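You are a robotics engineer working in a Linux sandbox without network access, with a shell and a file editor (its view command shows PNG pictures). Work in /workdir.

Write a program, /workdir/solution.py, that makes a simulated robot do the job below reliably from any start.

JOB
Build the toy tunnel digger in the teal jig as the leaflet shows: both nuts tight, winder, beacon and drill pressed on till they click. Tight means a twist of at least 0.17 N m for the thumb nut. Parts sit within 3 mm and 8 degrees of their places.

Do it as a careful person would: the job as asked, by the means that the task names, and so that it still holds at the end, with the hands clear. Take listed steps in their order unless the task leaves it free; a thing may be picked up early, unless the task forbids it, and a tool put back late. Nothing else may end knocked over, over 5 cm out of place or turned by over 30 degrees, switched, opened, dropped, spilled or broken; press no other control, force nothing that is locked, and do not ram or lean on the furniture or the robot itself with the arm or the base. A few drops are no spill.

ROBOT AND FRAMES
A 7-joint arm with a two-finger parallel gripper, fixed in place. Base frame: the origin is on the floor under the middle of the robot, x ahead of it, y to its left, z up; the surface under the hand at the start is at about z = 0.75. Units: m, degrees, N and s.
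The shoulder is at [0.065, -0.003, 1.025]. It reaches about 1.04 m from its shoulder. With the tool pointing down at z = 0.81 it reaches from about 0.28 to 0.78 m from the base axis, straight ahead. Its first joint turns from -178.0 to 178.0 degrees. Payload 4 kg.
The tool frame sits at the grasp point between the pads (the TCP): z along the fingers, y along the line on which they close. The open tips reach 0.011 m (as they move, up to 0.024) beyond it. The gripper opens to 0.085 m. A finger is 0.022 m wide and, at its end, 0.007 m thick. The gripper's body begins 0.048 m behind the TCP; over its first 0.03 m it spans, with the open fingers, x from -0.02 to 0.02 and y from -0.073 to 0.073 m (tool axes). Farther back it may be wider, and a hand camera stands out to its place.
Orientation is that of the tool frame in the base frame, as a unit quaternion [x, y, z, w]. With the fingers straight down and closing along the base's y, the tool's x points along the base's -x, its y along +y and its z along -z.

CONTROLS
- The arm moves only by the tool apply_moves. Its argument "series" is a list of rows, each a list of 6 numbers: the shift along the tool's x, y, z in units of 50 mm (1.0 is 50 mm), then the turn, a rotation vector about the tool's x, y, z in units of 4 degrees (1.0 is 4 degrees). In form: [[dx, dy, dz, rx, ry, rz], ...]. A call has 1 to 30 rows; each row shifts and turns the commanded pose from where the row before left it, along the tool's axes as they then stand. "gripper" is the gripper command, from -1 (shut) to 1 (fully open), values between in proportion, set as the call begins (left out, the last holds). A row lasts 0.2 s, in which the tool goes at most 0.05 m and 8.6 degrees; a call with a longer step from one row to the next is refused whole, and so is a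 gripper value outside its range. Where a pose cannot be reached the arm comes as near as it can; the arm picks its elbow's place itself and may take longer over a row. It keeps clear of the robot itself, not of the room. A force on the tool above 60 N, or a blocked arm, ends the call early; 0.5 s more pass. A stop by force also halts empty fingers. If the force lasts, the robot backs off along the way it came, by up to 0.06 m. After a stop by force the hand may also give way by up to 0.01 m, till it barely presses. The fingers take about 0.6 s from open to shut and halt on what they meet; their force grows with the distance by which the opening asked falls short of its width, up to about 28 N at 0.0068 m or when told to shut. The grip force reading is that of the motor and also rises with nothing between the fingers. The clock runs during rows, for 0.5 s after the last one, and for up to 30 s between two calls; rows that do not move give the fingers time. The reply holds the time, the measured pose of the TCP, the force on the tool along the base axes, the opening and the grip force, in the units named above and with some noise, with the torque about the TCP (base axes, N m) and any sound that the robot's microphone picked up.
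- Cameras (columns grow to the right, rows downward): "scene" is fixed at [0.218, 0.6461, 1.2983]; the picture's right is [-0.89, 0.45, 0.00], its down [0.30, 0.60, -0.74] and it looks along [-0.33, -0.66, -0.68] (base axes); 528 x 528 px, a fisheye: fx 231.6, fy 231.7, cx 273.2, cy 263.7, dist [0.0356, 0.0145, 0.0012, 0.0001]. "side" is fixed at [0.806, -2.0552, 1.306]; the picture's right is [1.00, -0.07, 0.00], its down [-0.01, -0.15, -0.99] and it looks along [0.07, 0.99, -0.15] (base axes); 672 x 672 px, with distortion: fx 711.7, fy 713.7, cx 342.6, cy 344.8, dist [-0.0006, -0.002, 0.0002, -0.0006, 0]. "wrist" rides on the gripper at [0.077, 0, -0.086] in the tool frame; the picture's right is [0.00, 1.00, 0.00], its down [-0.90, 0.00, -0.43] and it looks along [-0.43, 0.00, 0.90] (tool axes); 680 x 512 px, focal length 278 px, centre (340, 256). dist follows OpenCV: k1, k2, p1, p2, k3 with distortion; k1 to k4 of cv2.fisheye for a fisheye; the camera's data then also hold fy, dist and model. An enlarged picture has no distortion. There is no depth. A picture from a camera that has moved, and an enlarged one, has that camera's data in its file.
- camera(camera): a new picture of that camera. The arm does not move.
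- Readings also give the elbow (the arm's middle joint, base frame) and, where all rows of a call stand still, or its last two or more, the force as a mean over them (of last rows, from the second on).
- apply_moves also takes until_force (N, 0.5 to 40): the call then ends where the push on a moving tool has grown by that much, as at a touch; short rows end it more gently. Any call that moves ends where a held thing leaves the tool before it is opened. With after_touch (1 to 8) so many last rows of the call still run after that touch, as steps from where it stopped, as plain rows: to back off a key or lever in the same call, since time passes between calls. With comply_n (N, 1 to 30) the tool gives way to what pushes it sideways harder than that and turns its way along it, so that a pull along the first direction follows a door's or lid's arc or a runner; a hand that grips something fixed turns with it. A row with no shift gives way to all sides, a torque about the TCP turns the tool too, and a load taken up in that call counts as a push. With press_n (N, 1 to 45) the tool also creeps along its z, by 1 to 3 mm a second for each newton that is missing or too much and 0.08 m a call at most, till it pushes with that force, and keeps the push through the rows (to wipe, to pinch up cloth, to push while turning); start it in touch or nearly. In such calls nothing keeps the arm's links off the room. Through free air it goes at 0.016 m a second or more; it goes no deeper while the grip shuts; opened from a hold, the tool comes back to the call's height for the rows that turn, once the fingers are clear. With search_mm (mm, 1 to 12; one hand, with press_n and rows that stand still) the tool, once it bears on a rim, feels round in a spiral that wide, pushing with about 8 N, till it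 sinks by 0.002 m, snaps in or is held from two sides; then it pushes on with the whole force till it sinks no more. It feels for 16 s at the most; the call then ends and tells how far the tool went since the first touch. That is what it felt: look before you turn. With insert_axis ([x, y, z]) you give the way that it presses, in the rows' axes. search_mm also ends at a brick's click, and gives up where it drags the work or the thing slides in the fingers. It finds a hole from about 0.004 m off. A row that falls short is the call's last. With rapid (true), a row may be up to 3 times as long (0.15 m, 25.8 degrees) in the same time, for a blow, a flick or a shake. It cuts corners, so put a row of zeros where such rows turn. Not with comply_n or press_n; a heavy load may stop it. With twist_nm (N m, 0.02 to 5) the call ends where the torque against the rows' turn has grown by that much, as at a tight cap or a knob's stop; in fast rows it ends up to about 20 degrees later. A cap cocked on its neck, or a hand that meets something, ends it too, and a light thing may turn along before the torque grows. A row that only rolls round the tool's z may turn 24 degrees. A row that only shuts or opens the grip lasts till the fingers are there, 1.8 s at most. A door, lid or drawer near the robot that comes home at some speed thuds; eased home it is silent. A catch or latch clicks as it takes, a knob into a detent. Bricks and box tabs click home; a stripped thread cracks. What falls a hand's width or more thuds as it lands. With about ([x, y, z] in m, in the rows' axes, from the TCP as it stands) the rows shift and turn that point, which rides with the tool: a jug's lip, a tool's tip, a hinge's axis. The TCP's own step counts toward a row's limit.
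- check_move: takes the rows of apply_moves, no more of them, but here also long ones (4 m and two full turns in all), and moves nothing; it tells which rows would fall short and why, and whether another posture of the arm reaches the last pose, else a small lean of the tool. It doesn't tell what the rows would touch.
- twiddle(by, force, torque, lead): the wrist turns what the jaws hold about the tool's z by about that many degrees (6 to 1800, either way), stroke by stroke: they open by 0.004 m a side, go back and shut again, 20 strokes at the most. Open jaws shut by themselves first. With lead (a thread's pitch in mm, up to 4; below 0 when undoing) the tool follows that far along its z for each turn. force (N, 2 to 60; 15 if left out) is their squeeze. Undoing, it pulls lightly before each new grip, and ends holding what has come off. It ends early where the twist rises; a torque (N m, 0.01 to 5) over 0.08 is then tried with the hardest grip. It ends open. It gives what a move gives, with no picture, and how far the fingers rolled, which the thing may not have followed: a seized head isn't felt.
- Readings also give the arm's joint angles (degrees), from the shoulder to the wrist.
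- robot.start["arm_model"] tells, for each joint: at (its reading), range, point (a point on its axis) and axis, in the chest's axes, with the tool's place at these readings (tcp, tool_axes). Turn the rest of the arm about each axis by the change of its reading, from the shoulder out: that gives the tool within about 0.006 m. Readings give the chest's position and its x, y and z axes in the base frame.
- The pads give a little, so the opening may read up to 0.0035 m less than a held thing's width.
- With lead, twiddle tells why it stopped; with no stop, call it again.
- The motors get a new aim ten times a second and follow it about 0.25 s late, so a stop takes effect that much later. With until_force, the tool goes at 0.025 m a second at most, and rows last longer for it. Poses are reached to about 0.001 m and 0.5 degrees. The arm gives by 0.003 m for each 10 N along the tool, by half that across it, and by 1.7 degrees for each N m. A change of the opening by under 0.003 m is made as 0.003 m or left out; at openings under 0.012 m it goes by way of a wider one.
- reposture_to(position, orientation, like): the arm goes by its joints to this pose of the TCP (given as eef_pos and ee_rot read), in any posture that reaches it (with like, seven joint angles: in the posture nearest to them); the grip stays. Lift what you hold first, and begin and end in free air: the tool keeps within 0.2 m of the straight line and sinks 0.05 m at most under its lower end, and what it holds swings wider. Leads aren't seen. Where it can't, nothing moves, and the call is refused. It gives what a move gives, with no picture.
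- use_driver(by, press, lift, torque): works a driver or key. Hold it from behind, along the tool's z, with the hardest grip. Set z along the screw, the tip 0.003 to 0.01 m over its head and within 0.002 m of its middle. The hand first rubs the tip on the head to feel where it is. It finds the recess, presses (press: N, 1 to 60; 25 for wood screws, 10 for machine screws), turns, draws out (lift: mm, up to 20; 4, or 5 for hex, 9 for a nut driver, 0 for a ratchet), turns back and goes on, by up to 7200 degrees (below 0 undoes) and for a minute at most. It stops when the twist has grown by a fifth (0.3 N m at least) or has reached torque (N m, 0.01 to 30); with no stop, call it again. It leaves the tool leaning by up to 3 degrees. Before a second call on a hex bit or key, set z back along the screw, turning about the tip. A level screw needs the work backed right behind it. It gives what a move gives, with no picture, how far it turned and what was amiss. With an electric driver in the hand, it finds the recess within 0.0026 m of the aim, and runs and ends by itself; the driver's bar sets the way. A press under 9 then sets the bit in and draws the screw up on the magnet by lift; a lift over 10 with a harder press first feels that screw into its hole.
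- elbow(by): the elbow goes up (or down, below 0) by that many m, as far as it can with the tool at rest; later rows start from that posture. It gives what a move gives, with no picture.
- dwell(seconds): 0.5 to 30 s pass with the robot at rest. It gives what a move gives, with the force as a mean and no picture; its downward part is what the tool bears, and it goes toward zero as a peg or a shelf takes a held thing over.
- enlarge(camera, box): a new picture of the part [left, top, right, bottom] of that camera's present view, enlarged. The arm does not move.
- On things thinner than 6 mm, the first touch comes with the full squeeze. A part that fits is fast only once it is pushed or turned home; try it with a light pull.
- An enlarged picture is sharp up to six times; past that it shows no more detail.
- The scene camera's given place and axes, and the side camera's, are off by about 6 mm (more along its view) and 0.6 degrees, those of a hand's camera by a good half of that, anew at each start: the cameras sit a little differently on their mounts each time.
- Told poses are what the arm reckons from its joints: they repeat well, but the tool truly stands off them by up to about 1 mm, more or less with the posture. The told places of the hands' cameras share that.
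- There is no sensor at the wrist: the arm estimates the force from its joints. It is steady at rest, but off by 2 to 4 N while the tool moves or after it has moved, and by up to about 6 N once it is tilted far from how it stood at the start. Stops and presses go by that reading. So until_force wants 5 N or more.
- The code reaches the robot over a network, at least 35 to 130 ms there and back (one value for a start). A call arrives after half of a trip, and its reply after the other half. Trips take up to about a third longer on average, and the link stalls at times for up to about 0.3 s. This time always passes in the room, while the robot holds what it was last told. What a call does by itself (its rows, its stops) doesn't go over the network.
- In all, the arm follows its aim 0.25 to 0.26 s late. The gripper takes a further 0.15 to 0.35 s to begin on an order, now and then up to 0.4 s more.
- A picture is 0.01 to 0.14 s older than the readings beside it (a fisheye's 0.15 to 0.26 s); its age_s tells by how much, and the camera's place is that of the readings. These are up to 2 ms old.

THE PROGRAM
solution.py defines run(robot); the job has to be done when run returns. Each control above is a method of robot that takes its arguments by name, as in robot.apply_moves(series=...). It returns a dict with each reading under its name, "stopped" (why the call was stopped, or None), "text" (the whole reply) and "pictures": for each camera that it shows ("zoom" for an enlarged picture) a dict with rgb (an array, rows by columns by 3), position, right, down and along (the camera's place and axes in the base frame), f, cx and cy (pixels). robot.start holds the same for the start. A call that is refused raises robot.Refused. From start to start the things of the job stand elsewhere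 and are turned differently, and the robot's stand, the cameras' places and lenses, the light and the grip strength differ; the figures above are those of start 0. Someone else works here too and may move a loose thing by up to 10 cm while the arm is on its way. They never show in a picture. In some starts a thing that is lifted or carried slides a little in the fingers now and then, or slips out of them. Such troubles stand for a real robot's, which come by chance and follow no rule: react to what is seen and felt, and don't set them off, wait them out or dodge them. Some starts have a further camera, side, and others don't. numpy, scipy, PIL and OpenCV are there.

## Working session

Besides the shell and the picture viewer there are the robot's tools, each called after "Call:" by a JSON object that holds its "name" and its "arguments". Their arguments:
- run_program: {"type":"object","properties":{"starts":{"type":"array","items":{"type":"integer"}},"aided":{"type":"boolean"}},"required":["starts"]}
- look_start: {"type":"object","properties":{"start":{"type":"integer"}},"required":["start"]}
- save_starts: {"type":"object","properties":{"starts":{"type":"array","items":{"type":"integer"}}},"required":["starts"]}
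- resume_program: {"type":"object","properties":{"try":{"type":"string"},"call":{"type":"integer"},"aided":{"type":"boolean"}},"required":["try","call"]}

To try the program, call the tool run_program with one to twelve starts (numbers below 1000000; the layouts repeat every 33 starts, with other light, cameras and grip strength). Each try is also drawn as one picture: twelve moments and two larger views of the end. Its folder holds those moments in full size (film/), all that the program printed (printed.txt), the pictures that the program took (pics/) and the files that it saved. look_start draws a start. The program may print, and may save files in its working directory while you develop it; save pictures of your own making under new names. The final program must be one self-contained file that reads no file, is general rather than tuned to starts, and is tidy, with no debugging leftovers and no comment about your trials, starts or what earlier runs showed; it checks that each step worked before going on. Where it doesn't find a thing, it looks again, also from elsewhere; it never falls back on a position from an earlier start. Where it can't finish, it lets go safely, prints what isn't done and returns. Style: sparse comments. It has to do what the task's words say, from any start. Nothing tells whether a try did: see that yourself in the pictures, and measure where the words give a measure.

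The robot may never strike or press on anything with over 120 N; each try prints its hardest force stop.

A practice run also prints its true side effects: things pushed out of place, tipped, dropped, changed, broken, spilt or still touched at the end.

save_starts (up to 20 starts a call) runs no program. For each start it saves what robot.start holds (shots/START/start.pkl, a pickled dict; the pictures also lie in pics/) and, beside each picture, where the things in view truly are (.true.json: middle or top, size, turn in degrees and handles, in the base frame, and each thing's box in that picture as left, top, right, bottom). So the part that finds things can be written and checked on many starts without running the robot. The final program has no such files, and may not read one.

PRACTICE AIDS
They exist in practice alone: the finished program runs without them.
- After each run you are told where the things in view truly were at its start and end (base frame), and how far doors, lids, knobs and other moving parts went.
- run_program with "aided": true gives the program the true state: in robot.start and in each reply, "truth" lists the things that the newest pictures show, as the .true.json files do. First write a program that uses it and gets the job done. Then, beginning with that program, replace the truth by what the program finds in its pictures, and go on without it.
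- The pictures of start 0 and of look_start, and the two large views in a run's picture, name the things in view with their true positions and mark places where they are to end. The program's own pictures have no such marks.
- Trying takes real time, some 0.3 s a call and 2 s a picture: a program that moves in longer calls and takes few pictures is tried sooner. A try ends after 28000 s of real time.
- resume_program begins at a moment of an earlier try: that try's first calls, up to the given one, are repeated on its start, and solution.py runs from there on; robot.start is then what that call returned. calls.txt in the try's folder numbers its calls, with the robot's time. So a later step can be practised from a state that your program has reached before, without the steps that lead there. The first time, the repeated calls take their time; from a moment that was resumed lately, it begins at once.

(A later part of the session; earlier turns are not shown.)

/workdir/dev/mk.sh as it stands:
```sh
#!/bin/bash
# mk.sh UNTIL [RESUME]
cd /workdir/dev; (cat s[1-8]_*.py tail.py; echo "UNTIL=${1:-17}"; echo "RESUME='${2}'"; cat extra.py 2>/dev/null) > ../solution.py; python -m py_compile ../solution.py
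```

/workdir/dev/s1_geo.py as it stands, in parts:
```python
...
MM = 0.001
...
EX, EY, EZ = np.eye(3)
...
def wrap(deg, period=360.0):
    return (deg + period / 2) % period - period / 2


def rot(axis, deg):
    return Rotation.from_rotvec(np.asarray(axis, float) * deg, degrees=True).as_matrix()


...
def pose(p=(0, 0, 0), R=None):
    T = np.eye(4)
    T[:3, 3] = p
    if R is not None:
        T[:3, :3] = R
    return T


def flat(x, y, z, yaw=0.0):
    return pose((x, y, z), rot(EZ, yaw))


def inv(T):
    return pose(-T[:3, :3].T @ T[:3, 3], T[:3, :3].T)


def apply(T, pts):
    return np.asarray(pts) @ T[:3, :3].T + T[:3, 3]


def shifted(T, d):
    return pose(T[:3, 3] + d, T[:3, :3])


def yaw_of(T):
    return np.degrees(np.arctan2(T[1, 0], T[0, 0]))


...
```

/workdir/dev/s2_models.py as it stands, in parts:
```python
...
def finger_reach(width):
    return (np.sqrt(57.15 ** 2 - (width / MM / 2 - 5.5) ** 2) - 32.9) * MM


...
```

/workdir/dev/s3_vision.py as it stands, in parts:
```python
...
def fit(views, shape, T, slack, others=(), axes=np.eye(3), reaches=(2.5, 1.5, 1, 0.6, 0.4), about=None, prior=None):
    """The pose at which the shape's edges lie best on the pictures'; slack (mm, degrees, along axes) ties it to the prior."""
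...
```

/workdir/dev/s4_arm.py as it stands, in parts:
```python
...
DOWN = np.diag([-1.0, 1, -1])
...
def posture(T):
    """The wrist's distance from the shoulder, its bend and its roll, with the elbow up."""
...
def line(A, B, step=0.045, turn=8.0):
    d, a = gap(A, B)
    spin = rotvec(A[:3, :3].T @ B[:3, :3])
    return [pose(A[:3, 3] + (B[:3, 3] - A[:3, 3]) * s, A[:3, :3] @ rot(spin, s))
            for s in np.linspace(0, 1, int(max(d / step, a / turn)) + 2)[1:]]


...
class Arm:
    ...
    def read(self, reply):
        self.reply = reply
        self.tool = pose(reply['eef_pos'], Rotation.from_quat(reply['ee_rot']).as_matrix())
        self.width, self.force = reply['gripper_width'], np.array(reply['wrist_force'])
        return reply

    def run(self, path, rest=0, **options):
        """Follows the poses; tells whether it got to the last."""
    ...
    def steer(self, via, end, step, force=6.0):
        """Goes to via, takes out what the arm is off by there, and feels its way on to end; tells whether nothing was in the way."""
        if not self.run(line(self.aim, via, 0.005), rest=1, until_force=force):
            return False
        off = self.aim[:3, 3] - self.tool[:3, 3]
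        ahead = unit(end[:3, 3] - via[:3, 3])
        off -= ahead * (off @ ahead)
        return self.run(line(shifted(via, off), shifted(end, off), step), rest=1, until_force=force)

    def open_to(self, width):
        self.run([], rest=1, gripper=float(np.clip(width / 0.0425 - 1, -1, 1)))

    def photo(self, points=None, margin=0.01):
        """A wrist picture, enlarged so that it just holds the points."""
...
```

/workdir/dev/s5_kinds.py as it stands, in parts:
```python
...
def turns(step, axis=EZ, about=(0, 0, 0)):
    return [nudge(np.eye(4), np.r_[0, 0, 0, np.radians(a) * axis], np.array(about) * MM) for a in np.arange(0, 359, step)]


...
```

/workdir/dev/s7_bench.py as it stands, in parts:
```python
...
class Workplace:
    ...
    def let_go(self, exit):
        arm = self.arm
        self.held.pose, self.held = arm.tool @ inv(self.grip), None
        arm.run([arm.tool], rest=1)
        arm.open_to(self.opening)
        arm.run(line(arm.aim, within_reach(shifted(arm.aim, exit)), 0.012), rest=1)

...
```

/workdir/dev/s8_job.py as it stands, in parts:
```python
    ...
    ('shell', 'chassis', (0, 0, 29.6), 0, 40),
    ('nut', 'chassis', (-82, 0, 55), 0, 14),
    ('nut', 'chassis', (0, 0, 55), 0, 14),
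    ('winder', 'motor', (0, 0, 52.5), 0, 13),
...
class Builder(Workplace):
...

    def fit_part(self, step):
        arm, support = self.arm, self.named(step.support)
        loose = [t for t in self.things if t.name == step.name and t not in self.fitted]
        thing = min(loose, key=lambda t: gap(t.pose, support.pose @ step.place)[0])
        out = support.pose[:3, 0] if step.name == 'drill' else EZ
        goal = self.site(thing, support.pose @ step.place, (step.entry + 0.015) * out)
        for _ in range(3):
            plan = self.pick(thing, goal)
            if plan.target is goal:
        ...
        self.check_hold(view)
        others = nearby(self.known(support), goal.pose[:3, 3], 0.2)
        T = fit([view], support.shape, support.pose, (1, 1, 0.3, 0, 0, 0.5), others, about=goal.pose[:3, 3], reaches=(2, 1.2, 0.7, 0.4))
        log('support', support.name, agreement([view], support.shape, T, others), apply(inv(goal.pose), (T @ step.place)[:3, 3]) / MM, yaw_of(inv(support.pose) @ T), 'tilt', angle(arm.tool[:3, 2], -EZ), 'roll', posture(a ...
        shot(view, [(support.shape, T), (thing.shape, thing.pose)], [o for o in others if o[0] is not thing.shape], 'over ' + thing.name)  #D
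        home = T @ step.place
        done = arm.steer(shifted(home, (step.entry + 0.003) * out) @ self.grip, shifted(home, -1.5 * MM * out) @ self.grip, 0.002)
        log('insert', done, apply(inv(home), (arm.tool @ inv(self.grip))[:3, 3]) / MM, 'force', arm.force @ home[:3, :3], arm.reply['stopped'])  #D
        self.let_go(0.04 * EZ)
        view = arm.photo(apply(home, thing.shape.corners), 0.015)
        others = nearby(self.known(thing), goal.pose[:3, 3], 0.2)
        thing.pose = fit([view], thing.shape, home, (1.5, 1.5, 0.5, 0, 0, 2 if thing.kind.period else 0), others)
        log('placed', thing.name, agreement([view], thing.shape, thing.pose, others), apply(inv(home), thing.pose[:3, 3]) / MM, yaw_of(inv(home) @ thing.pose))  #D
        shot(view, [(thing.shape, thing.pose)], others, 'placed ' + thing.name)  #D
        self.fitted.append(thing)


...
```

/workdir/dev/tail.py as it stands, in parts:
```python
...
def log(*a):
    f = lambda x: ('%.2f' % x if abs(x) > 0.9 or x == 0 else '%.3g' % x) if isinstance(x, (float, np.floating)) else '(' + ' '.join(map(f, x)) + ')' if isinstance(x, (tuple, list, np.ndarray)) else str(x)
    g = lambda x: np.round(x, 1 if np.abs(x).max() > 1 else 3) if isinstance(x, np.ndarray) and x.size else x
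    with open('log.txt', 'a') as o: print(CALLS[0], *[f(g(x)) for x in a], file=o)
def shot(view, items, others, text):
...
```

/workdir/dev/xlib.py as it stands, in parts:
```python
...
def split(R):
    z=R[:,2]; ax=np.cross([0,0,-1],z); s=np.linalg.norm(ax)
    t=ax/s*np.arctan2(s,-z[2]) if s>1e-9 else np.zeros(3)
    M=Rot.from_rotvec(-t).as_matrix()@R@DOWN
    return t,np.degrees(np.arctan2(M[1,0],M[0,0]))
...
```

```bash
cd /workdir/dev; cat > vs.py <<'EOF'
import sys,glob,cv2,numpy as np
# vs.py run cols [from to]
d=glob.glob(f'/workdir/runs/{sys.argv[1]}*')[0]; cols=int(sys.argv[2])
fs=sorted(glob.glob(d+'/v*.jpg'))
if len(sys.argv)==5 and sys.argv[3]=='-': fs=[f for f in fs if int(f[-8:-4]) in map(int,sys.argv[4].split(','))]
elif len(sys.argv)>3: fs=[f for f in fs if int(sys.argv[3])<=int(f[-8:-4])<=int(sys.argv[4])]
W=min(680,1700//cols)
ims=[cv2.resize(cv2.imread(f),(W,W*512//680),interpolation=cv2.INTER_AREA) for f in fs]
while len(ims)%cols: ims.append(ims[0]*0)
cv2.imwrite('/workdir/pics/m.png',np.vstack([np.hstack(ims[i:i+cols]) for i in range(0,len(ims),cols)]))
EOF
python vs.py 010_start8 4 0 200; sed -n '84p;85p' ../runs/010_start8/replies.txt | cut -c1-1200
```

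```text
84 apply_moves {'series': 17, 'until_force': 6.0} {'stopped': "stopped in row 14: the force on the tool changed by as much as was asked; the commanded pose now lies on the row's line, as far along as the tool got", 'clock': 152.8, 'eef_pos': [0.3712, 0.5113, 0.8448], 'ee_rot': [0.382, 0.924, -0.001, 0.004], 'wrist_force': [0.8, 1.3, 1.4], 'torque': [-0.3, -0.11, 0.15], 'gripper_width': 0.0319, 'grasp_force': 40.1, 'joint angles': [50.8, 50.8, -16.9, 67.5, 15.1, 63.8, 66.6], 'elbow': [0.27, 0.248, 1.2919], "joints allow a turn about the tool's z of": [280.0, -130.0], 'stopped in row 14': "the force on the tool changed by as much as was asked; the commanded pose now lies on the row's line, as far along as the tool got"} "clock: 152.8\neef_pos: [0.3712, 0.5113, 0.8448]\nee_rot: [0.382, 0.924, -0.001, 0.004]\nwrist_force: [0.8, 1.3, 1.4]\ntorque: [-0.3, -0.11, 0.15]\ngripper_width: 0.0319\ngrasp_force: 40.1\njoint angles: [50.8, 50.8, -16.9, 67.5, 15.1, 63.8, 66.6]\nelbow: [0.27, 0.248, 1.2919]\njoints allow a turn about the tool's z of: [280.0, -130.0]\nchest position: [-0.0, 0.0002, 1.0248]\nchest axes: [[1.0, 0.0, 0.0], [0.0, 1.0, 0.0], [0.0, 0.0, 1.0]]\nstopped in row 14: the force
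85 apply_moves {'series': 2} {'stopped': None, 'clock': 153.8, 'eef_pos': [0.3712, 0.5113, 0.8448], 'ee_rot': [0.383, 0.924, -0.001, 0.004], 'wrist_force': [0.7, 1.1, 1.4], 'mean force': [0.66, 1.09, 1.37], 'torque': [-0.32, -0.1, 0.15], 'gripper_width': 0.0319, 'grasp_force': 39.7, 'joint angles': [50.8, 50.8, -16.9, 67.4, 15.1, 63.9, 66.6], 'elbow': [0.27, 0.248, 1.2919], "joints allow a turn about the tool's z of": [280.0, -130.0]} "clock: 153.8\neef_pos: [0.3712, 0.5113, 0.8448]\nee_rot: [0.383, 0.924, -0.001, 0.004]\nwrist_force: [0.7, 1.1, 1.4]\nmean force: [0.66, 1.09, 1.37]\ntorque: [-0.32, -0.1, 0.15]\ngripper_width: 0.0319\ngrasp_force: 39.7\njoint angles: [50.8, 50.8, -16.9, 67.4, 15.1, 63.9, 66.6]\nelbow: [0.27, 0.248, 1.2919]\njoints allow a turn about the tool's z of: [280.0, -130.0]\nchest position: [-0.0, 0.0002, 1.0248]\nchest axes: [[1.0, 0.0, 0.0], [0.0, 1.0, 0.0], [0.0, 0.0, 1.0]]"
```

View /workdir/pics/m.png

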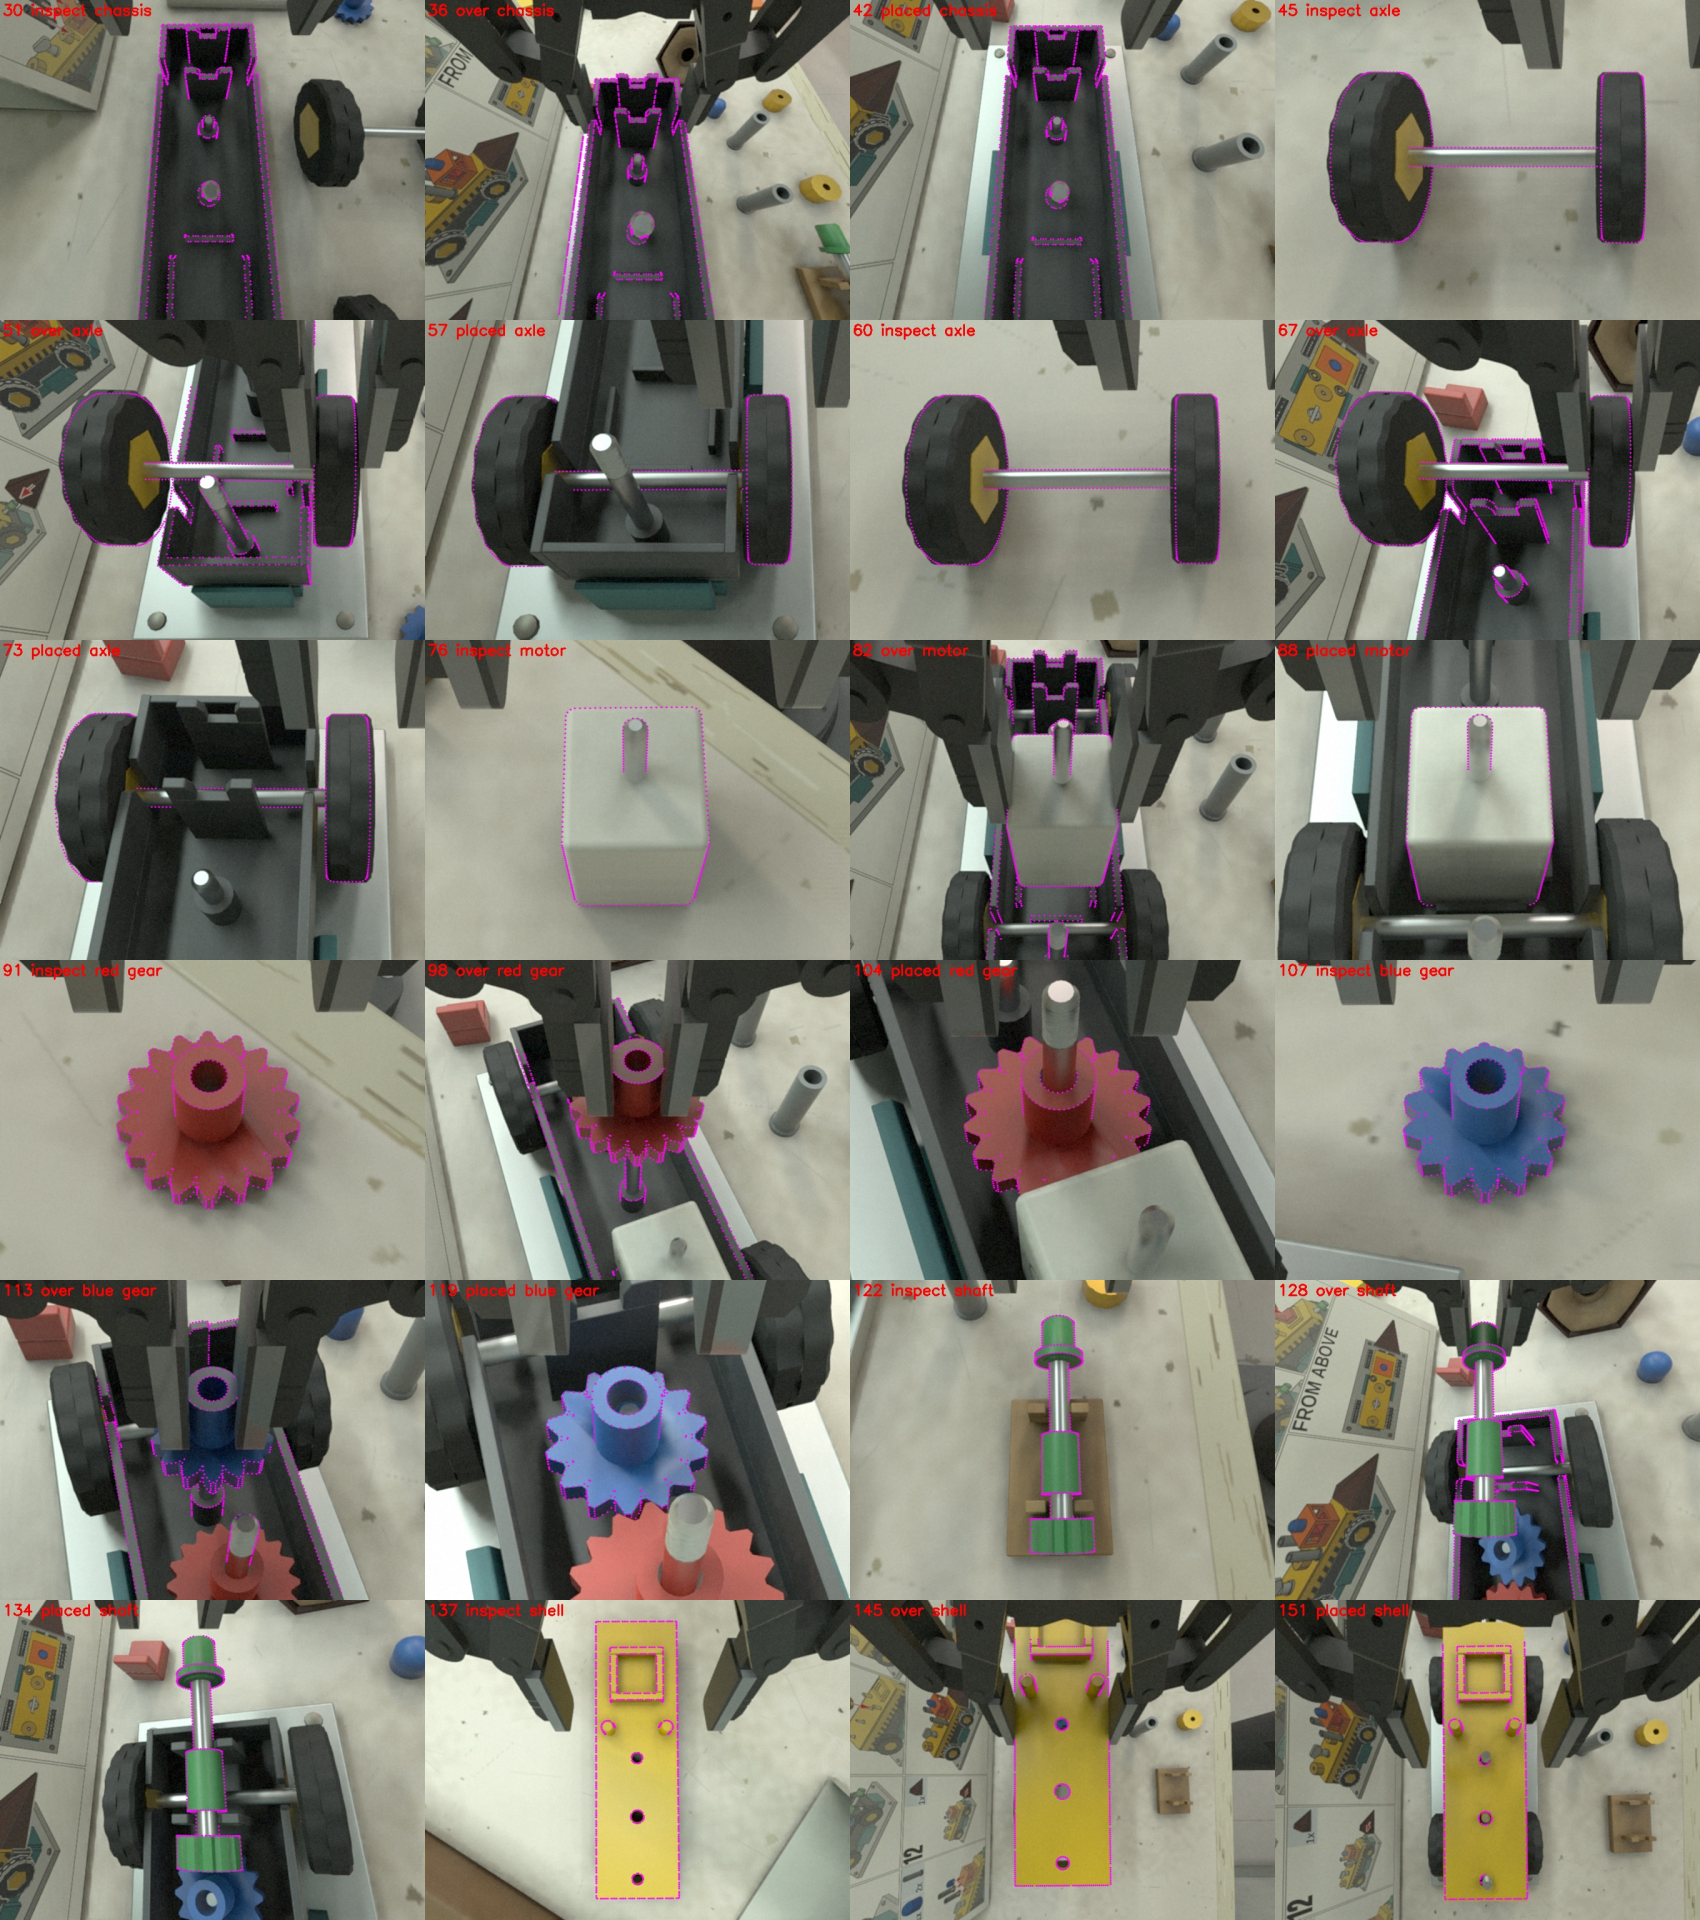

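```bash
cd /workdir/dev; python - <<'EOF'
s=open('s4_arm.py').read()
s=s.replace('''        off -= ahead * (off @ ahead)
        return self.run(line(shifted(via, off), shifted(end, off), step), rest=1, until_force=force)
''','''        off -= ahead * (off @ ahead)
        done = self.run(line(shifted(via, off), shifted(end, off), step), rest=1, until_force=force)
        log('  steer off', off / MM, 'then', (shifted(end, off) - self.tool)[:3, 3] / MM, done)  #D
        return done
''')
open('s4_arm.py','w').write(s)
s=open('s8_job.py').read()
s=s.replace('''        self.let_go(0.04 * EZ)
        view''','''        if step.name == 'nut':
            self.tighten(thing, home)
        self.let_go(0.04 * EZ)
        view''')
s=s.replace('''    def fit_part(''','''    def tighten(self, nut, home):
        arm = self.arm
        for k in range(8):
            r = arm.read(arm.robot.twiddle(by=360, force=15, torque=0.22, lead=1.0))
            arm.aim = arm.tool
            log('twiddle', apply(inv(home), (arm.tool @ inv(self.grip))[:3, 3]) / MM, yaw_of(inv(home) @ arm.tool), arm.width / MM, arm.force, r['clock'], r['text'].split('chest axes')[1].split('\\n', 1)[-1])  #D
            view = arm.photo(apply(home, nut.shape.corners), 0.025)
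            T = fit([view], nut.shape, arm.tool @ inv(self.grip), (0.3, 0.3, 5, 0, 0, 0), prior=home)
            log('  nut at', apply(inv(home), T[:3, 3]) / MM)  #D
            shot(view, [(nut.shape, T)], [], 'twiddle')  #D
            if r['stopped']:
                break

    def fit_part(''')
open('s8_job.py','w').write(s)
EOF
./mk.sh 10 /workdir/runs/010_start8/state8.pkl; tail -3 ../runs/010_start8/calls.txt | cut -c1-200
```

```text
149 262.4 s apply_moves
150 264.0 s apply_moves
151 264.1 s enlarge
```

Call:
{"name": "resume_program", "arguments": {"try": "010_start8", "call": 151}}

```text
start 8: the program ran to its end; ended at 665 s after 53 calls; force stops 0; side effects: none; picture: runs/011_start8/film.png
truly, at the start (base frame, m): black chassis middle [0.239, 0.674, 0.784], turned -43.0 degrees; wheel axle middle [0.124, 0.643, 0.777], turned -39.0 degrees; wheel axle middle [0.194, 0.584, 0.777], turned -45.0 degrees; white motor middle [0.161, 0.48, 0.782], turned 88.0 degrees; red gear middle [0.051, 0.568, 0.761], turned -156.0 degrees; blue gear middle [0.259, 0.504, 0.761], turned -25.0 degrees; green shaft middle [0.267, 0.404, 0.772], turned 48.0 degrees; yellow shell middle [0.758, 0.341, 0.77], turned -102.0 degrees; exhaust pipe middle [0.345, 0.393, 0.773], turned -47.0 degrees; exhaust pipe middle [0.387, 0.342, 0.773], turned -2.0 degrees; red seat middle [0.546, 0.409, 0.765], turned -55.0 degrees; orange cab middle [0.502, 0.164, 0.774], turned 145.0 degrees; thumb nut middle [0.383, 0.261, 0.757], turned 51.0 degrees; thumb nut middle [0.305, 0.335, 0.757], turned -24.0 degrees; blue beacon middle [0.427, 0.323, 0.76], turned -64.0 degrees; silver winder middle [0.644, 0.157, 0.766], turned -169.0 degrees
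truly, at the end (base frame, m): black chassis middle [0.399, 0.485, 0.812], turned -45.0 degrees; wheel axle middle [0.446, 0.438, 0.792], turned -44.0 degrees; wheel axle middle [0.352, 0.532, 0.792], turned -45.0 degrees; white motor middle [0.371, 0.513, 0.814], turned 135.0 degrees; red gear middle [0.399, 0.485, 0.809], turned -128.0 degrees; blue gear middle [0.423, 0.462, 0.809], turned 41.0 degrees; green shaft middle [0.459, 0.424, 0.816], turned 46.0 degrees; yellow shell middle [0.399, 0.486, 0.828], turned -45.0 degrees; exhaust pipe middle [0.345, 0.393, 0.773], turned -47.0 degrees; exhaust pipe middle [0.387, 0.342, 0.773], turned -2.0 degrees; red seat middle [0.546, 0.409, 0.765], turned -55.0 degrees; orange cab middle [0.502, 0.164, 0.774], turned 145.0 degrees; thumb nut middle [0.399, 0.485, 0.843], turned -131.0 degrees; thumb nut middle [0.341, 0.543, 0.841], turned -51.0 degrees; blue beacon middle [0.427, 0.323, 0.76], turned -64.0 degrees; silver winder middle [0.644, 0.157, 0.766], turned -169.0 degrees
```

```bash
cd /workdir/runs; cat $(ls -d 011*)/log.txt | cut -c1-420
```

```text
151 === step 8 nut clock 264.10 real 229.69
151 plan nut 0.672 0.00 0.0155 0.656 True tilt 0.00 roll 6.21
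154 inspect nut 0.643 153 moved (-0.398 -0.192 0.211) 5.28e-09
156   steer off (0.066 0.355 0.00) then (-0.269 0.509 -0.425) True
157 grip nut off (0.033 0.367 -0.425) width 24.80 of 24.80
160 hold 0.716 132 (-0.127 0.343 -0.408) (-0.021 0.36 0.068) free (-0.024 0.455 -0.677) (0.19 0.553 0.452) width 24.80
160 support chassis (0.00 0) (0.558 0.137 0.00) -0.000734 tilt 0.229 roll -17.39
162   steer off (0.595 0.211 0.00) then (0.1 0.2 -8.10) False
162 insert False (0.6 0.4 6.60) force (-0.4 1.10 1.90) stopped in row 9: the force on the tool changed by as much as was asked; the commanded pose now lies on the row's line, as far along as the tool got
163 twiddle (0.3 0.7 5.30) 89.92 37.50 (0.5 -0.7 -1.80) 316.00 fingers rolled: 360.0
strokes: 4
164   nut at (0.00 0.6 6.00)
165 twiddle (0.7 1.20 5.30) 90.06 37.20 (1.50 -0.9 0.7) 348.50 fingers rolled: 360.0
strokes: 4
166   nut at (0.1 0.9 4.50)
167 twiddle (0.2 2.10 4.30) 89.91 36.90 (-1.70 0.4 -1.80) 380.90 fingers rolled: 360.0
strokes: 4
168   nut at (-0.3 1.00 2.90)
169 twiddle (-0.6 2.00 4.60) 89.96 36.00 (1.30 0.00 -0.2) 413.40 fingers rolled: 360.0
strokes: 4
170   nut at (-0.9 1.00 1.30)
171 twiddle (-0.5 1.10 4.50) 89.92 36.00 (-0.4 1.90 0.00) 445.20 fingers rolled: 360.0
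strokes: 4
172   nut at (-0.91 0.336 0.432)
173 twiddle (-0.5 1.70 4.90) 89.92 36.00 (-0.1 0.00 1.30) 477.20 fingers rolled: 360.0
strokes: 4
174   nut at (-0.8 0.3 2.30)
175 twiddle (-0.5 2.50 5.10) 65.88 36.00 (-0.6 0.00 -0.4) 489.30 fingers rolled: 12.0
strokes: 2
stopped: the twist at the wrist rose to the torque asked for
176   nut at (-1.00 1.10 0.5)
180 placed nut (0.833 118) (-1.30 1.40 0.3) 6.84e-11
180 === step 9 nut clock 493.20 real 600.97
180 plan nut 1.23 0.00 0.0152 1.22 True tilt 0.00 roll 6.09
183 inspect nut 0.618 153 moved (-0.139 -0.382 0.146) 7.26e-09
185   steer off (-0.97 0.659 0.00) then (-0.5 0.2 1.30) True
186 grip nut off (0.00 -0.6 1.30) width 24.50 of 24.80
190 hold 0.719 110 (0.689 -0.626 -0.675) (0.678 -0.22 0.171) free (1.20 -0.7 -1.30) (0.3 -0.3 1.10) width 24.50
190 support chassis (0.00 0) (-0.1 1.10 0.00) 0.000498 tilt 0.229 roll 80.24
192   steer off (0.504 0.45 0.00) then (0.6 0.4 -8.50) False
192 insert False (-0.2 -0.2 7.00) force (-0.6 0.9 1.90) stopped in row 9: the force on the tool changed by as much as was asked; the commanded pose now lies on the row's line, as far along as the tool got
193 twiddle (-1.60 -0.8 9.10) 173.96 36.30 (-0.3 -0.8 1.80) 567.30 fingers rolled: 360.0
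strokes: 6
194   nut at (-0.4 -0.7 5.20)
195 twiddle (0.5 1.30 8.50) -6.19 36.90 (-0.6 -1.60 0.6) 590.10 fingers rolled: 360.0
strokes: 3
196   nut at (0.4 -0.6 5.00)
197 twiddle (1.10 1.50 8.00) -6.03 36.00 (1.10 0.7 -0.1) 621.50 fingers rolled: 360.0
strokes: 3
198   nut at (-0.1 0.00 5.00)
199 twiddle (-0.1 1.30 12.10) 94.06 0.00 (-1.30 0.9 0.1) 661.20 fingers rolled: 260.0
strokes: 2
stopped: the grip shut on nothing
200   nut at (0.2 -0.00 8.00)
204 placed nut (0.726 118) (-0.6 -1.40 0.9) -8.29e-10
```

```bash
cd /workdir/dev; python vs.py 011_start8 4 160 204; grep -E "^(163|175|193|195|199) " ../runs/011_start8/replies.txt | sed 's/"clock.*//' | cut -c1-700
```

```text
163 twiddle {'by': 360, 'force': 15, 'torque': 0.22, 'lead': 1.0} {'stopped': None, 'clock': 316.0, 'eef_pos': [0.3415, 0.542, 0.8695], 'ee_rot': [0.924, 0.383, -0.003, 0.003], 'wrist_force': [0.5, -0.7, -1.8], 'mean force': [0.45, -0.66, -1.74], 'torque': [0.08, 0.19, 0.11], 'gripper_width': 0.0375, 'grasp_force': 0.1, 'joint angles': [64.2, 49.8, 3.9, 62.2, -3.1, 68.6, -15.5], 'elbow': [0.205, 0.2869, 1.296], 'fingers rolled': 360.0, 'strokes': 4} 'clock: 316.0\neef_pos: [0.3415, 0.542, 0.8695]\nee_rot: [0.924, 0.383, -0.003, 0.003]\nwrist_force: [0.5, -0.7, -1.8]\nmean force: [0.45, -0.66, -1.74]\ntorque: [0.08, 0.19, 0.11]\ngripper_width: 0.0375\ngrasp_force: 0.1\njoint angles: [64.2, 49
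175 twiddle {'by': 360, 'force': 15, 'torque': 0.22, 'lead': 1.0} {'stopped': 'the twist at the wrist rose to the torque asked for', 'clock': 489.3, 'eef_pos': [0.3415, 0.5445, 0.8692], 'ee_rot': [0.983, 0.182, 0.01, 0.016], 'wrist_force': [-0.6, 0.0, -0.4], 'mean force': [-1.02, -0.37, -0.52], 'torque': [0.1, -0.15, 0.28], 'gripper_width': 0.036, 'grasp_force': 0.0, 'joint angles': [62.9, 50.4, -1.6, 60.9, 3.5, 69.4, -44.2], 'elbow': [0.2131, 0.2861, 1.293], 'fingers rolled': 12.0, 'strokes': 2} 'clock: 489.3\neef_pos: [0.3415, 0.5445, 0.8692]\nee_rot: [0.983, 0.182, 0.01, 0.016]\nwrist_force: [-0.6, 0.0, -0.4]\nmean force: [-1.02, -0.37, -0.52]\ntorque: [0.1, -0.15, 0.28]\ngripper_width: 0
193 twiddle {'by': 360, 'force': 15, 'torque': 0.22, 'lead': 1.0} {'stopped': None, 'clock': 567.3, 'eef_pos': [0.3984, 0.4848, 0.8712], 'ee_rot': [0.43, 0.903, 0.007, 0.0], 'wrist_force': [-0.3, -0.8, 1.8], 'mean force': [-0.27, -0.7, 1.64], 'torque': [0.12, -0.02, 0.18], 'gripper_width': 0.0363, 'grasp_force': 0.0, 'joint angles': [53.2, 46.3, -3.4, 69.2, 2.6, 63.8, 72.4], 'elbow': [0.246, 0.2401, 1.316], 'fingers rolled': 360.0, 'strokes': 6} 'clock: 567.3\neef_pos: [0.3984, 0.4848, 0.8712]\nee_rot: [0.43, 0.903, 0.007, 0.0]\nwrist_force: [-0.3, -0.8, 1.8]\nmean force: [-0.27, -0.7, 1.64]\ntorque: [0.12, -0.02, 0.18]\ngripper_width: 0.0363\ngrasp_force: 0.0\njoint angles: [53.2, 46.3, -3.
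195 twiddle {'by': 360, 'force': 15, 'torque': 0.22, 'lead': 1.0} {'stopped': None, 'clock': 590.1, 'eef_pos': [0.3992, 0.4844, 0.8706], 'ee_rot': [0.902, -0.431, -0.001, -0.008], 'wrist_force': [-0.6, -1.6, 0.6], 'mean force': [-0.65, -1.68, 0.63], 'torque': [0.21, -0.08, 0.05], 'gripper_width': 0.0369, 'grasp_force': 0.1, 'joint angles': [67.5, 47.5, 25.7, 70.3, -20.9, 65.7, -92.0], 'elbow': [0.185, 0.2861, 1.3069], 'fingers rolled': 360.0, 'strokes': 3} 'clock: 590.1\neef_pos: [0.3992, 0.4844, 0.8706]\nee_rot: [0.902, -0.431, -0.001, -0.008]\nwrist_force: [-0.6, -1.6, 0.6]\nmean force: [-0.65, -1.68, 0.63]\ntorque: [0.21, -0.08, 0.05]\ngripper_width: 0.0369\ngrasp_force: 0.1\njoint angles
199 twiddle {'by': 360, 'force': 15, 'torque': 0.22, 'lead': 1.0} {'stopped': 'the grip shut on nothing', 'clock': 661.2, 'eef_pos': [0.4002, 0.4838, 0.8742], 'ee_rot': [0.909, 0.416, 0.007, -0.009], 'wrist_force': [-1.3, 0.9, 0.1], 'mean force': [-0.96, 0.59, 0.94], 'torque': [-0.18, -0.11, 0.16], 'gripper_width': 0.0, 'grasp_force': 32.0, 'joint angles': [50.1, 46.2, -8.8, 69.5, 6.6, 63.6, -9.8], 'elbow': [0.2579, 0.2289, 1.317], 'fingers rolled': 260.0, 'strokes': 2} 'clock: 661.2\neef_pos: [0.4002, 0.4838, 0.8742]\nee_rot: [0.909, 0.416, 0.007, -0.009]\nwrist_force: [-1.3, 0.9, 0.1]\nmean force: [-0.96, 0.59, 0.94]\ntorque: [-0.18, -0.11, 0.16]\ngripper_width: 0.0\ngrasp_force: 32.0\njoi
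```

View /workdir/pics/m.png

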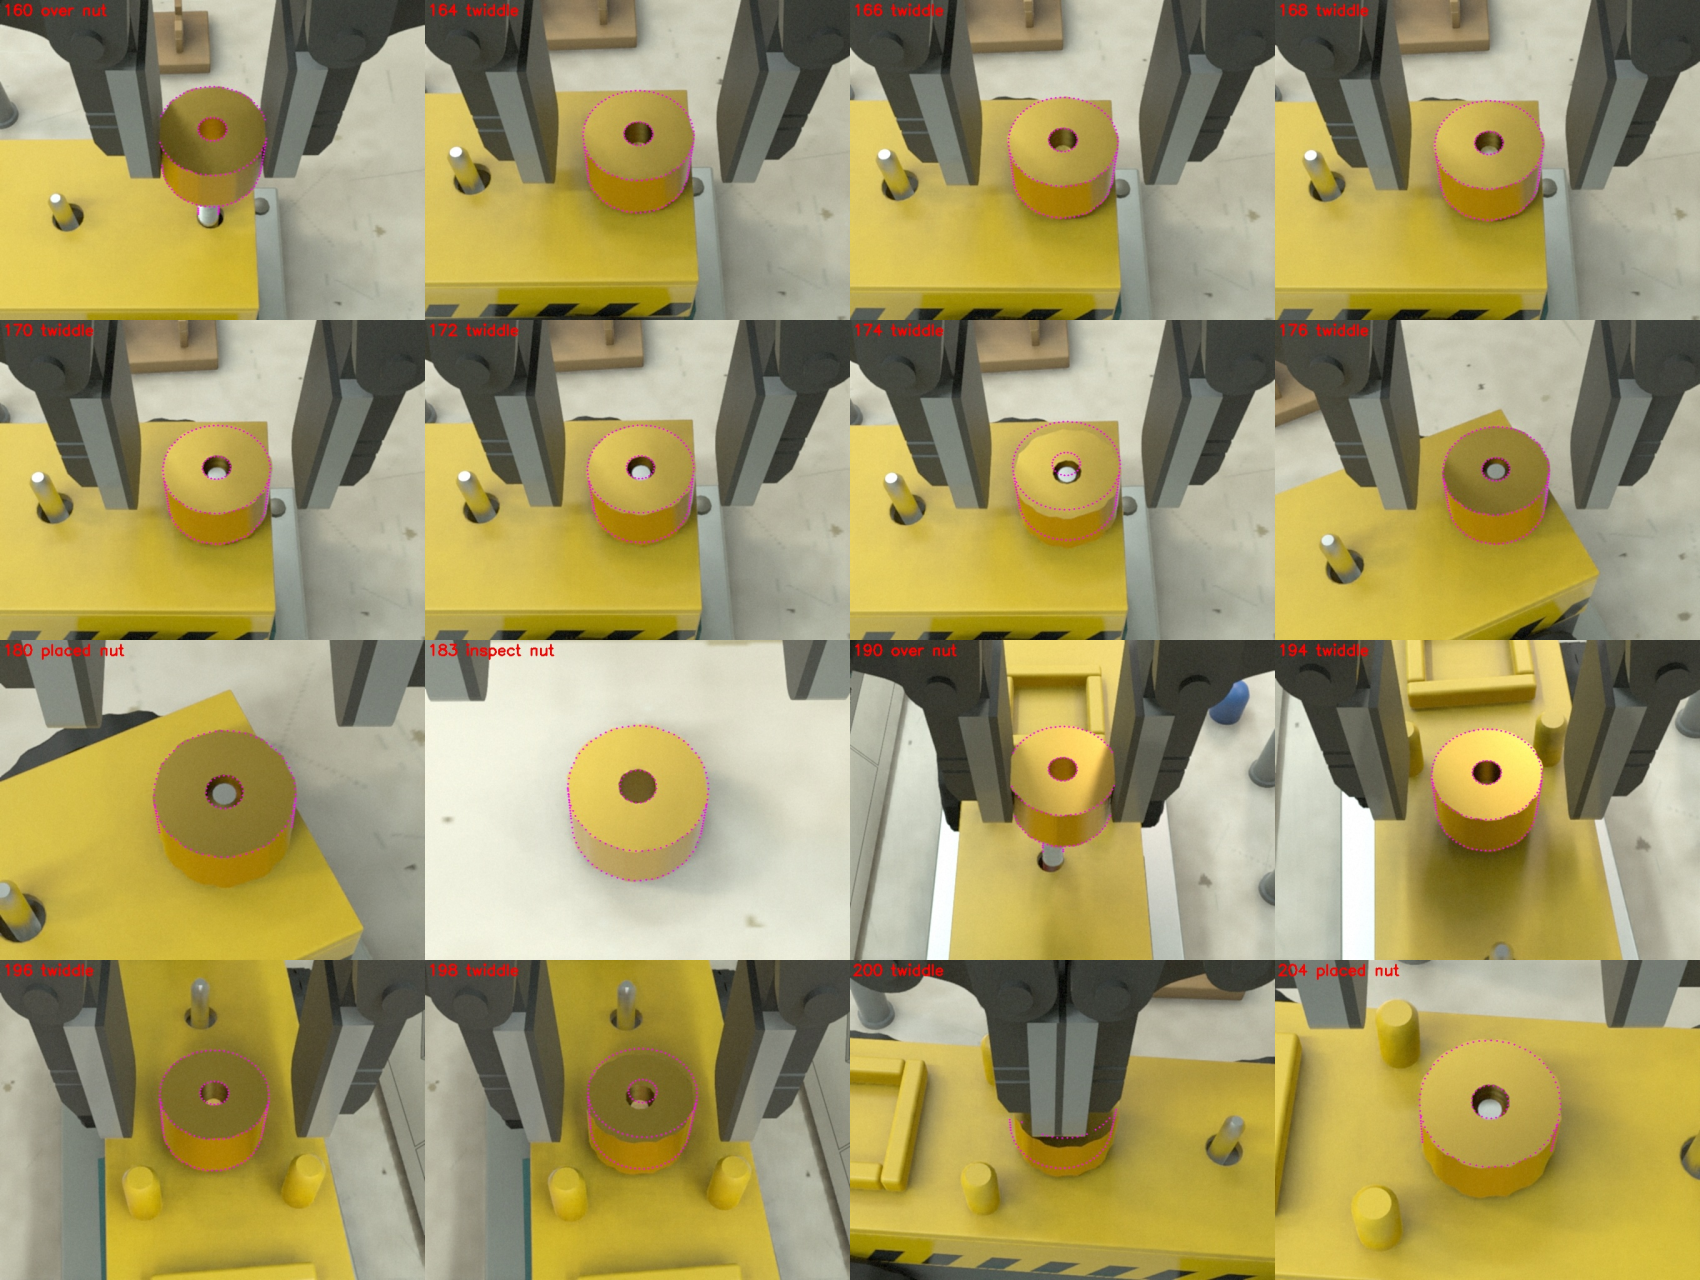

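```bash
cd /workdir/dev; python - <<'EOF'
s=open('s4_arm.py').read()
s=s.replace('''    def open_to(self, width):''','''    def roll(self, by, step, **options):
        """Turns about the tool's z, clockwise from above; tells whether it went all the way."""
        count = int(abs(by) / step) + 1
        reply = self.read(self.robot.apply_moves(series=[[0, 0, 0, 0, 0, float(by / count / 4)]] * count, **options))
        self.aim = self.tool if reply['stopped'] else self.aim @ flat(0, 0, 0, by)
        return not reply['stopped']

    def open_to(self, width):''')
open('s4_arm.py','w').write(s)
s=open('s8_job.py').read()
a=s.index('    def tighten'); b=s.index('    def fit_part')
s=s[:a]+'''    def tighten(self, nut, home):
        """Screws a nut down in half turns. The fingers open only across the toy, where they clear the pegs."""
        arm = self.arm
        across = [pose(home[:3, 3], home[:3, :3] @ rot(EZ, a) @ DOWN) for a in (0, 180)]
        first, last = sorted(across, key=lambda T: -posture(T)[2])
        first, last = [shifted(T, (9 * MM + finger_reach(0.0248)) * EZ) for T in (first, last)]
        height = apply(inv(home), (arm.tool @ inv(self.grip))[:3, 3])[2]
        by = posture(arm.aim)[2] - posture(last)[2]
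        near = False
        for stroke in range(22):
            start = arm.tool
            if near:
                free = arm.roll(28, 1, twist_nm=0.2)
            else:
                free = arm.roll(by, 15, twist_nm=0.1)
            turned = wrap(yaw_of(start) - yaw_of(arm.tool) - 90) + 90
            height = max(height - turned / 360 * MM, 0)
            log('stroke', stroke, near, free, turned, 'h', height / MM, 'at', apply(inv(home), arm.tool[:3, 3]) / MM, 'w', arm.width / MM, 'F', arm.force, 'Tz', arm.reply['torque'][2], arm.reply['joint angles'][2], arm.reply['clock'], arm.reply['text'].split('chest axes')[1].split('\\n', 1)[-1][:80] * (not free))  #D
            arm.open_to(0.029)
            log('   open Tz', arm.reply['torque'][2], arm.width / MM)  #D
            if near and not free:
                break
            near = not free
            by = posture(first)[2] - posture(arm.aim)[2]
            arm.run([shifted(arm.aim, 0.008 * EZ)])
            arm.roll(-by, 23)
            arm.run([shifted(first, (height + 0.004) * EZ), shifted(first, height * EZ)])
            arm.open_to(0 if near else 0.0213)
            log('   shut Tz', arm.reply['torque'][2], arm.width / MM, apply(inv(home), arm.tool[:3, 3]) / MM)  #D
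            by = 180
        self.opening = 0.029

'''+s[b:]
s=s.replace("""    ('nut', 'chassis', (-82, 0, 55), 0, 14),
    ('nut', 'chassis', (0, 0, 55), 0, 14),""","""    ('nut', 'chassis', (0, 0, 55.4), 0, 14),
    ('nut', 'chassis', (-82, 0, 55.4), 0, 14),""")
open('s8_job.py','w').write(s)
EOF
./mk.sh 10 /workdir/runs/010_start8/state8.pkl
```

```text
(no output)
```

Call:
{"name": "resume_program", "arguments": {"try": "010_start8", "call": 151}}

```text
start 8: the program ran to its end; ended at 530 s after 161 calls; force stops 0; side effects: none; picture: runs/012_start8/film.png
truly, at the start (base frame, m): black chassis middle [0.239, 0.674, 0.784], turned -43.0 degrees; wheel axle middle [0.124, 0.643, 0.777], turned -39.0 degrees; wheel axle middle [0.194, 0.584, 0.777], turned -45.0 degrees; white motor middle [0.161, 0.48, 0.782], turned 88.0 degrees; red gear middle [0.051, 0.568, 0.761], turned -156.0 degrees; blue gear middle [0.259, 0.504, 0.761], turned -25.0 degrees; green shaft middle [0.267, 0.404, 0.772], turned 48.0 degrees; yellow shell middle [0.758, 0.341, 0.77], turned -102.0 degrees; exhaust pipe middle [0.345, 0.393, 0.773], turned -47.0 degrees; exhaust pipe middle [0.387, 0.342, 0.773], turned -2.0 degrees; red seat middle [0.546, 0.409, 0.765], turned -55.0 degrees; orange cab middle [0.502, 0.164, 0.774], turned 145.0 degrees; thumb nut middle [0.383, 0.261, 0.757], turned 51.0 degrees; thumb nut middle [0.305, 0.335, 0.757], turned -24.0 degrees; blue beacon middle [0.427, 0.323, 0.76], turned -64.0 degrees; silver winder middle [0.644, 0.157, 0.766], turned -169.0 degrees
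truly, at the end (base frame, m): black chassis middle [0.399, 0.485, 0.812], turned -44.0 degrees; wheel axle middle [0.445, 0.437, 0.792], turned -44.0 degrees; wheel axle middle [0.351, 0.531, 0.792], turned -44.0 degrees; white motor middle [0.37, 0.512, 0.814], turned 136.0 degrees; green shaft middle [0.46, 0.424, 0.816], turned 46.0 degrees; yellow shell middle [0.398, 0.485, 0.828], turned -44.0 degrees; exhaust pipe middle [0.345, 0.393, 0.773], turned -47.0 degrees; exhaust pipe middle [0.387, 0.342, 0.773], turned -2.0 degrees; red seat middle [0.546, 0.409, 0.765], turned -55.0 degrees; orange cab middle [0.502, 0.164, 0.774], turned 145.0 degrees; thumb nut middle [0.34, 0.542, 0.845], turned 53.0 degrees; thumb nut middle [0.399, 0.485, 0.846], turned -21.0 degrees; blue beacon middle [0.427, 0.323, 0.76], turned -64.0 degrees; silver winder middle [0.644, 0.157, 0.766], turned -169.0 degrees; brown drill middle [0.518, 0.274, 0.768], turned -135.0 degrees; leaflet middle [0.536, 0.606, 0.883], turned -46.0 degrees
```

```bash
cd /workdir/runs; cat $(ls -d 012*)/log.txt | cut -c1-220 | grep -v '   open' | awk '/stroke|shut/{ if (/shut/ && (n++%4)) next } {print}'; grep '   open' 012*/log.txt | cut -d' ' -f7 | tr '\n' ' '
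```

```text
151 === step 8 nut clock 264.10 real 0.97
151 plan nut 1.23 0.00 0.0155 1.22 True tilt 0.00 roll 6.21
154 inspect nut 0.646 153 moved (-0.196 -0.323 0.232) 5.26e-09
156   steer off (-0.033 0.623 0.00) then (-0.766 0.546 -0.003) True
157 grip nut off (0.433 0.596 -0.003) width 24.80 of 24.80
160 hold 0.709 132 (0.703 -0.566 -0.446) (0.554 0.48 0.16) free (1.00 -0.7 -0.9) (0.288 0.347 0.747) width 24.80
160 support chassis (0.00 0) (-0.137 0.208 0.00) -0.000767 tilt 0.363 roll 79.81
162   steer off (0.418 0.777 0.00) then (0.00 -0.00 -7.70) False
162 insert False (-0.3 0.8 6.20) force (-1.60 1.80 1.10) stopped in row 10: the force on the tool changed by as much as was asked; the commanded pose now lies on the row's line, as far along as the tool got
163 stroke 0 False False 26.11 h 6.09 at (-0.2 0.7 35.80) w 24.80 F (-0.1 1.80 0.9) Tz 0.2 -0.8 284.80 stopped in row 3: the torque grew by the amount asked; the commanded pose is now
168    shut Tz 0.15 23.90 (-0.00 0.4 39.10)
169 stroke 1 True True 28.23 h 6.02 at (0.00 0.4 39.00) w 23.90 F (-0.7 0.2 0.3) Tz 0.23 -1.70 297.50 
175 stroke 2 False False 34.42 h 5.92 at (-0.00 0.3 38.50) w 23.90 F (1.20 2.60 0.6) Tz 0.21 -10.70 303.90 stopped in row 3: the torque grew by the amount asked; the commanded pose is now
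181 stroke 3 True True 27.98 h 5.84 at (0.2 0.4 38.90) w 23.90 F (-0.5 1.10 2.10) Tz 0.14 -31.40 317.40 
187 stroke 4 False False 7.33 h 5.82 at (0.2 0.3 38.70) w 24.50 F (1.50 0.00 0.2) Tz 0.08 -34.10 323.90 stopped in row 2: the torque grew by the amount asked; the commanded pose is now
192    shut Tz 0.24 23.90 (-0.2 0.4 38.60)
193 stroke 5 True True 27.89 h 5.74 at (-0.00 0.6 38.50) w 23.90 F (0.3 0.7 -0.9) Tz 0.2 -29.20 335.40 
199 stroke 6 False False 11.02 h 5.71 at (-0.1 0.5 38.10) w 23.90 F (0.4 -0.4 0.8) Tz 0.27 -31.00 341.60 stopped in row 3: the torque grew by the amount asked; the commanded pose is now
205 stroke 7 True True 27.89 h 5.64 at (0.00 0.5 38.70) w 24.80 F (1.20 0.3 1.50) Tz 0.22 -26.90 355.60 
211 stroke 8 False True 179.85 h 5.14 at (-0.2 0.2 38.20) w 23.60 F (-2.20 -0.7 -1.20) Tz 0.11 27.20 365.00 
216    shut Tz 0.18 23.60 (-0.2 0.2 38.10)
217 stroke 9 False False 32.88 h 5.05 at (-0.00 0.00 37.90) w 23.60 F (3.50 -1.40 0.2) Tz -0.01 -31.80 373.40 stopped in row 4: the torque grew by the amount asked; the commanded pose is now
223 stroke 10 True False 13.64 h 5.01 at (0.00 0.4 38.30) w 23.60 F (-0.2 -1.40 0.1) Tz 0.21 -54.60 383.70 stopped in row 15: the torque grew by the amount asked; the commanded pose is no
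228 placed nut (0.636 120) (0.8 -0.8 1.30) -1.04e-09
228 === step 9 nut clock 388.10 real 176.48
228 plan nut 0.543 0.00 0.0152 0.528 True tilt 0.00 roll 6.09
232 inspect nut 0.63 153 moved (-0.403 -0.245 0.182) 6.18e-09
234   steer off (-0.734 -0.404 0.00) then (-1.00 -0.6 1.20) True
235 grip nut off (0.3 0.00 1.20) width 24.50 of 24.80
238 hold 0.762 111 (0.363 0.091 -0.434) (-0.13 -0.061 0.185) free (0.629 0.105 -0.813) (-0.169 -0.047 0.893) width 24.50
238 support chassis (0.00 0) (-0.759 -0.023 -0.00) 0.000745 tilt 0.229 roll -17.44
240   steer off (0.069 0.289 0.00) then (-0.5 -0.1 -7.70) False
240 insert False (0.00 0.8 6.20) force (0.423 -0.849 -0.3) stopped in row 10: the force on the tool changed by as much as was asked; the commanded pose now lies on the row's line, as far along as the tool got
241 stroke 0 False True 89.95 h 5.91 at (-0.4 0.3 34.10) w 23.90 F (1.00 0.3 1.90) Tz 0.18 17.50 412.10 
247 stroke 1 False True 180.00 h 5.41 at (0.2 -0.4 38.10) w 23.90 F (2.00 -0.3 0.00) Tz 0.21 26.20 423.50 
253 stroke 2 False False 118.42 h 5.08 at (0.1 -0.2 37.90) w 23.90 F (1.80 0.3 0.00) Tz 0.22 6.60 434.40 stopped in row 10: the torque grew by the amount asked; the commanded pose is no
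258    shut Tz 0.12 24.80 (-0.00 -0.2 37.80)
259 stroke 3 True True 28.14 h 5.00 at (-0.00 -0.00 37.70) w 24.80 F (1.40 -0.5 1.50) Tz 0.08 -64.80 449.00 
265 stroke 4 False False 16.87 h 4.95 at (-0.1 -0.2 37.50) w 23.60 F (-2.30 -0.1 -0.1) Tz 0.12 -58.60 455.20 stopped in row 3: the torque grew by the amount asked; the commanded pose is now
271 stroke 5 True True 27.67 h 4.88 at (0.4 -0.00 37.60) w 24.80 F (-0.5 0.2 2.20) Tz 0.26 -66.70 466.30 
277 stroke 6 False False 39.97 h 4.77 at (0.3 0.4 37.40) w 23.90 F (-1.40 0.4 0.9) Tz 0.3 -43.80 473.60 stopped in row 4: the torque grew by the amount asked; the commanded pose is now
282    shut Tz 0.17 24.50 (0.3 0.5 37.70)
283 stroke 7 True True 28.39 h 4.69 at (0.3 0.4 37.60) w 23.90 F (-1.30 1.20 1.30) Tz 0.27 -65.10 487.60 
289 stroke 8 False False 15.48 h 4.64 at (-0.6 0.00 37.40) w 23.90 F (0.3 1.50 0.2) Tz 0.09 -60.90 493.90 stopped in row 3: the torque grew by the amount asked; the commanded pose is now
295 stroke 9 True True 28.24 h 4.57 at (0.2 0.2 37.60) w 24.80 F (0.2 0.9 -0.1) Tz 0.28 -66.60 506.90 
301 stroke 10 False False 145.32 h 4.16 at (0.1 0.7 37.10) w 23.60 F (-0.7 -0.3 0.3) Tz 0.34 10.10 515.10 stopped in row 11: the torque grew by the amount asked; the commanded pose is no
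306    shut Tz 0.03 23.90 (-0.4 0.00 37.20)
307 stroke 11 True False 9.08 h 4.14 at (-0.4 0.00 37.20) w 23.90 F (0.2 0.00 1.30) Tz 0.23 -49.00 525.50 stopped in row 11: the torque grew by the amount asked; the commanded pose is no
312 placed nut (0.697 120) (1.20 -1.10 1.20) -7.04e-10
0.21 0.21 0.19 0.12 0.1 0.2 0.26 0.19 0.14 0.04 0.23 0.17 0.18 0.24 0.05 0.14 0.24 0.32 0.25 0.11 0.27 0.37 0.2 
```

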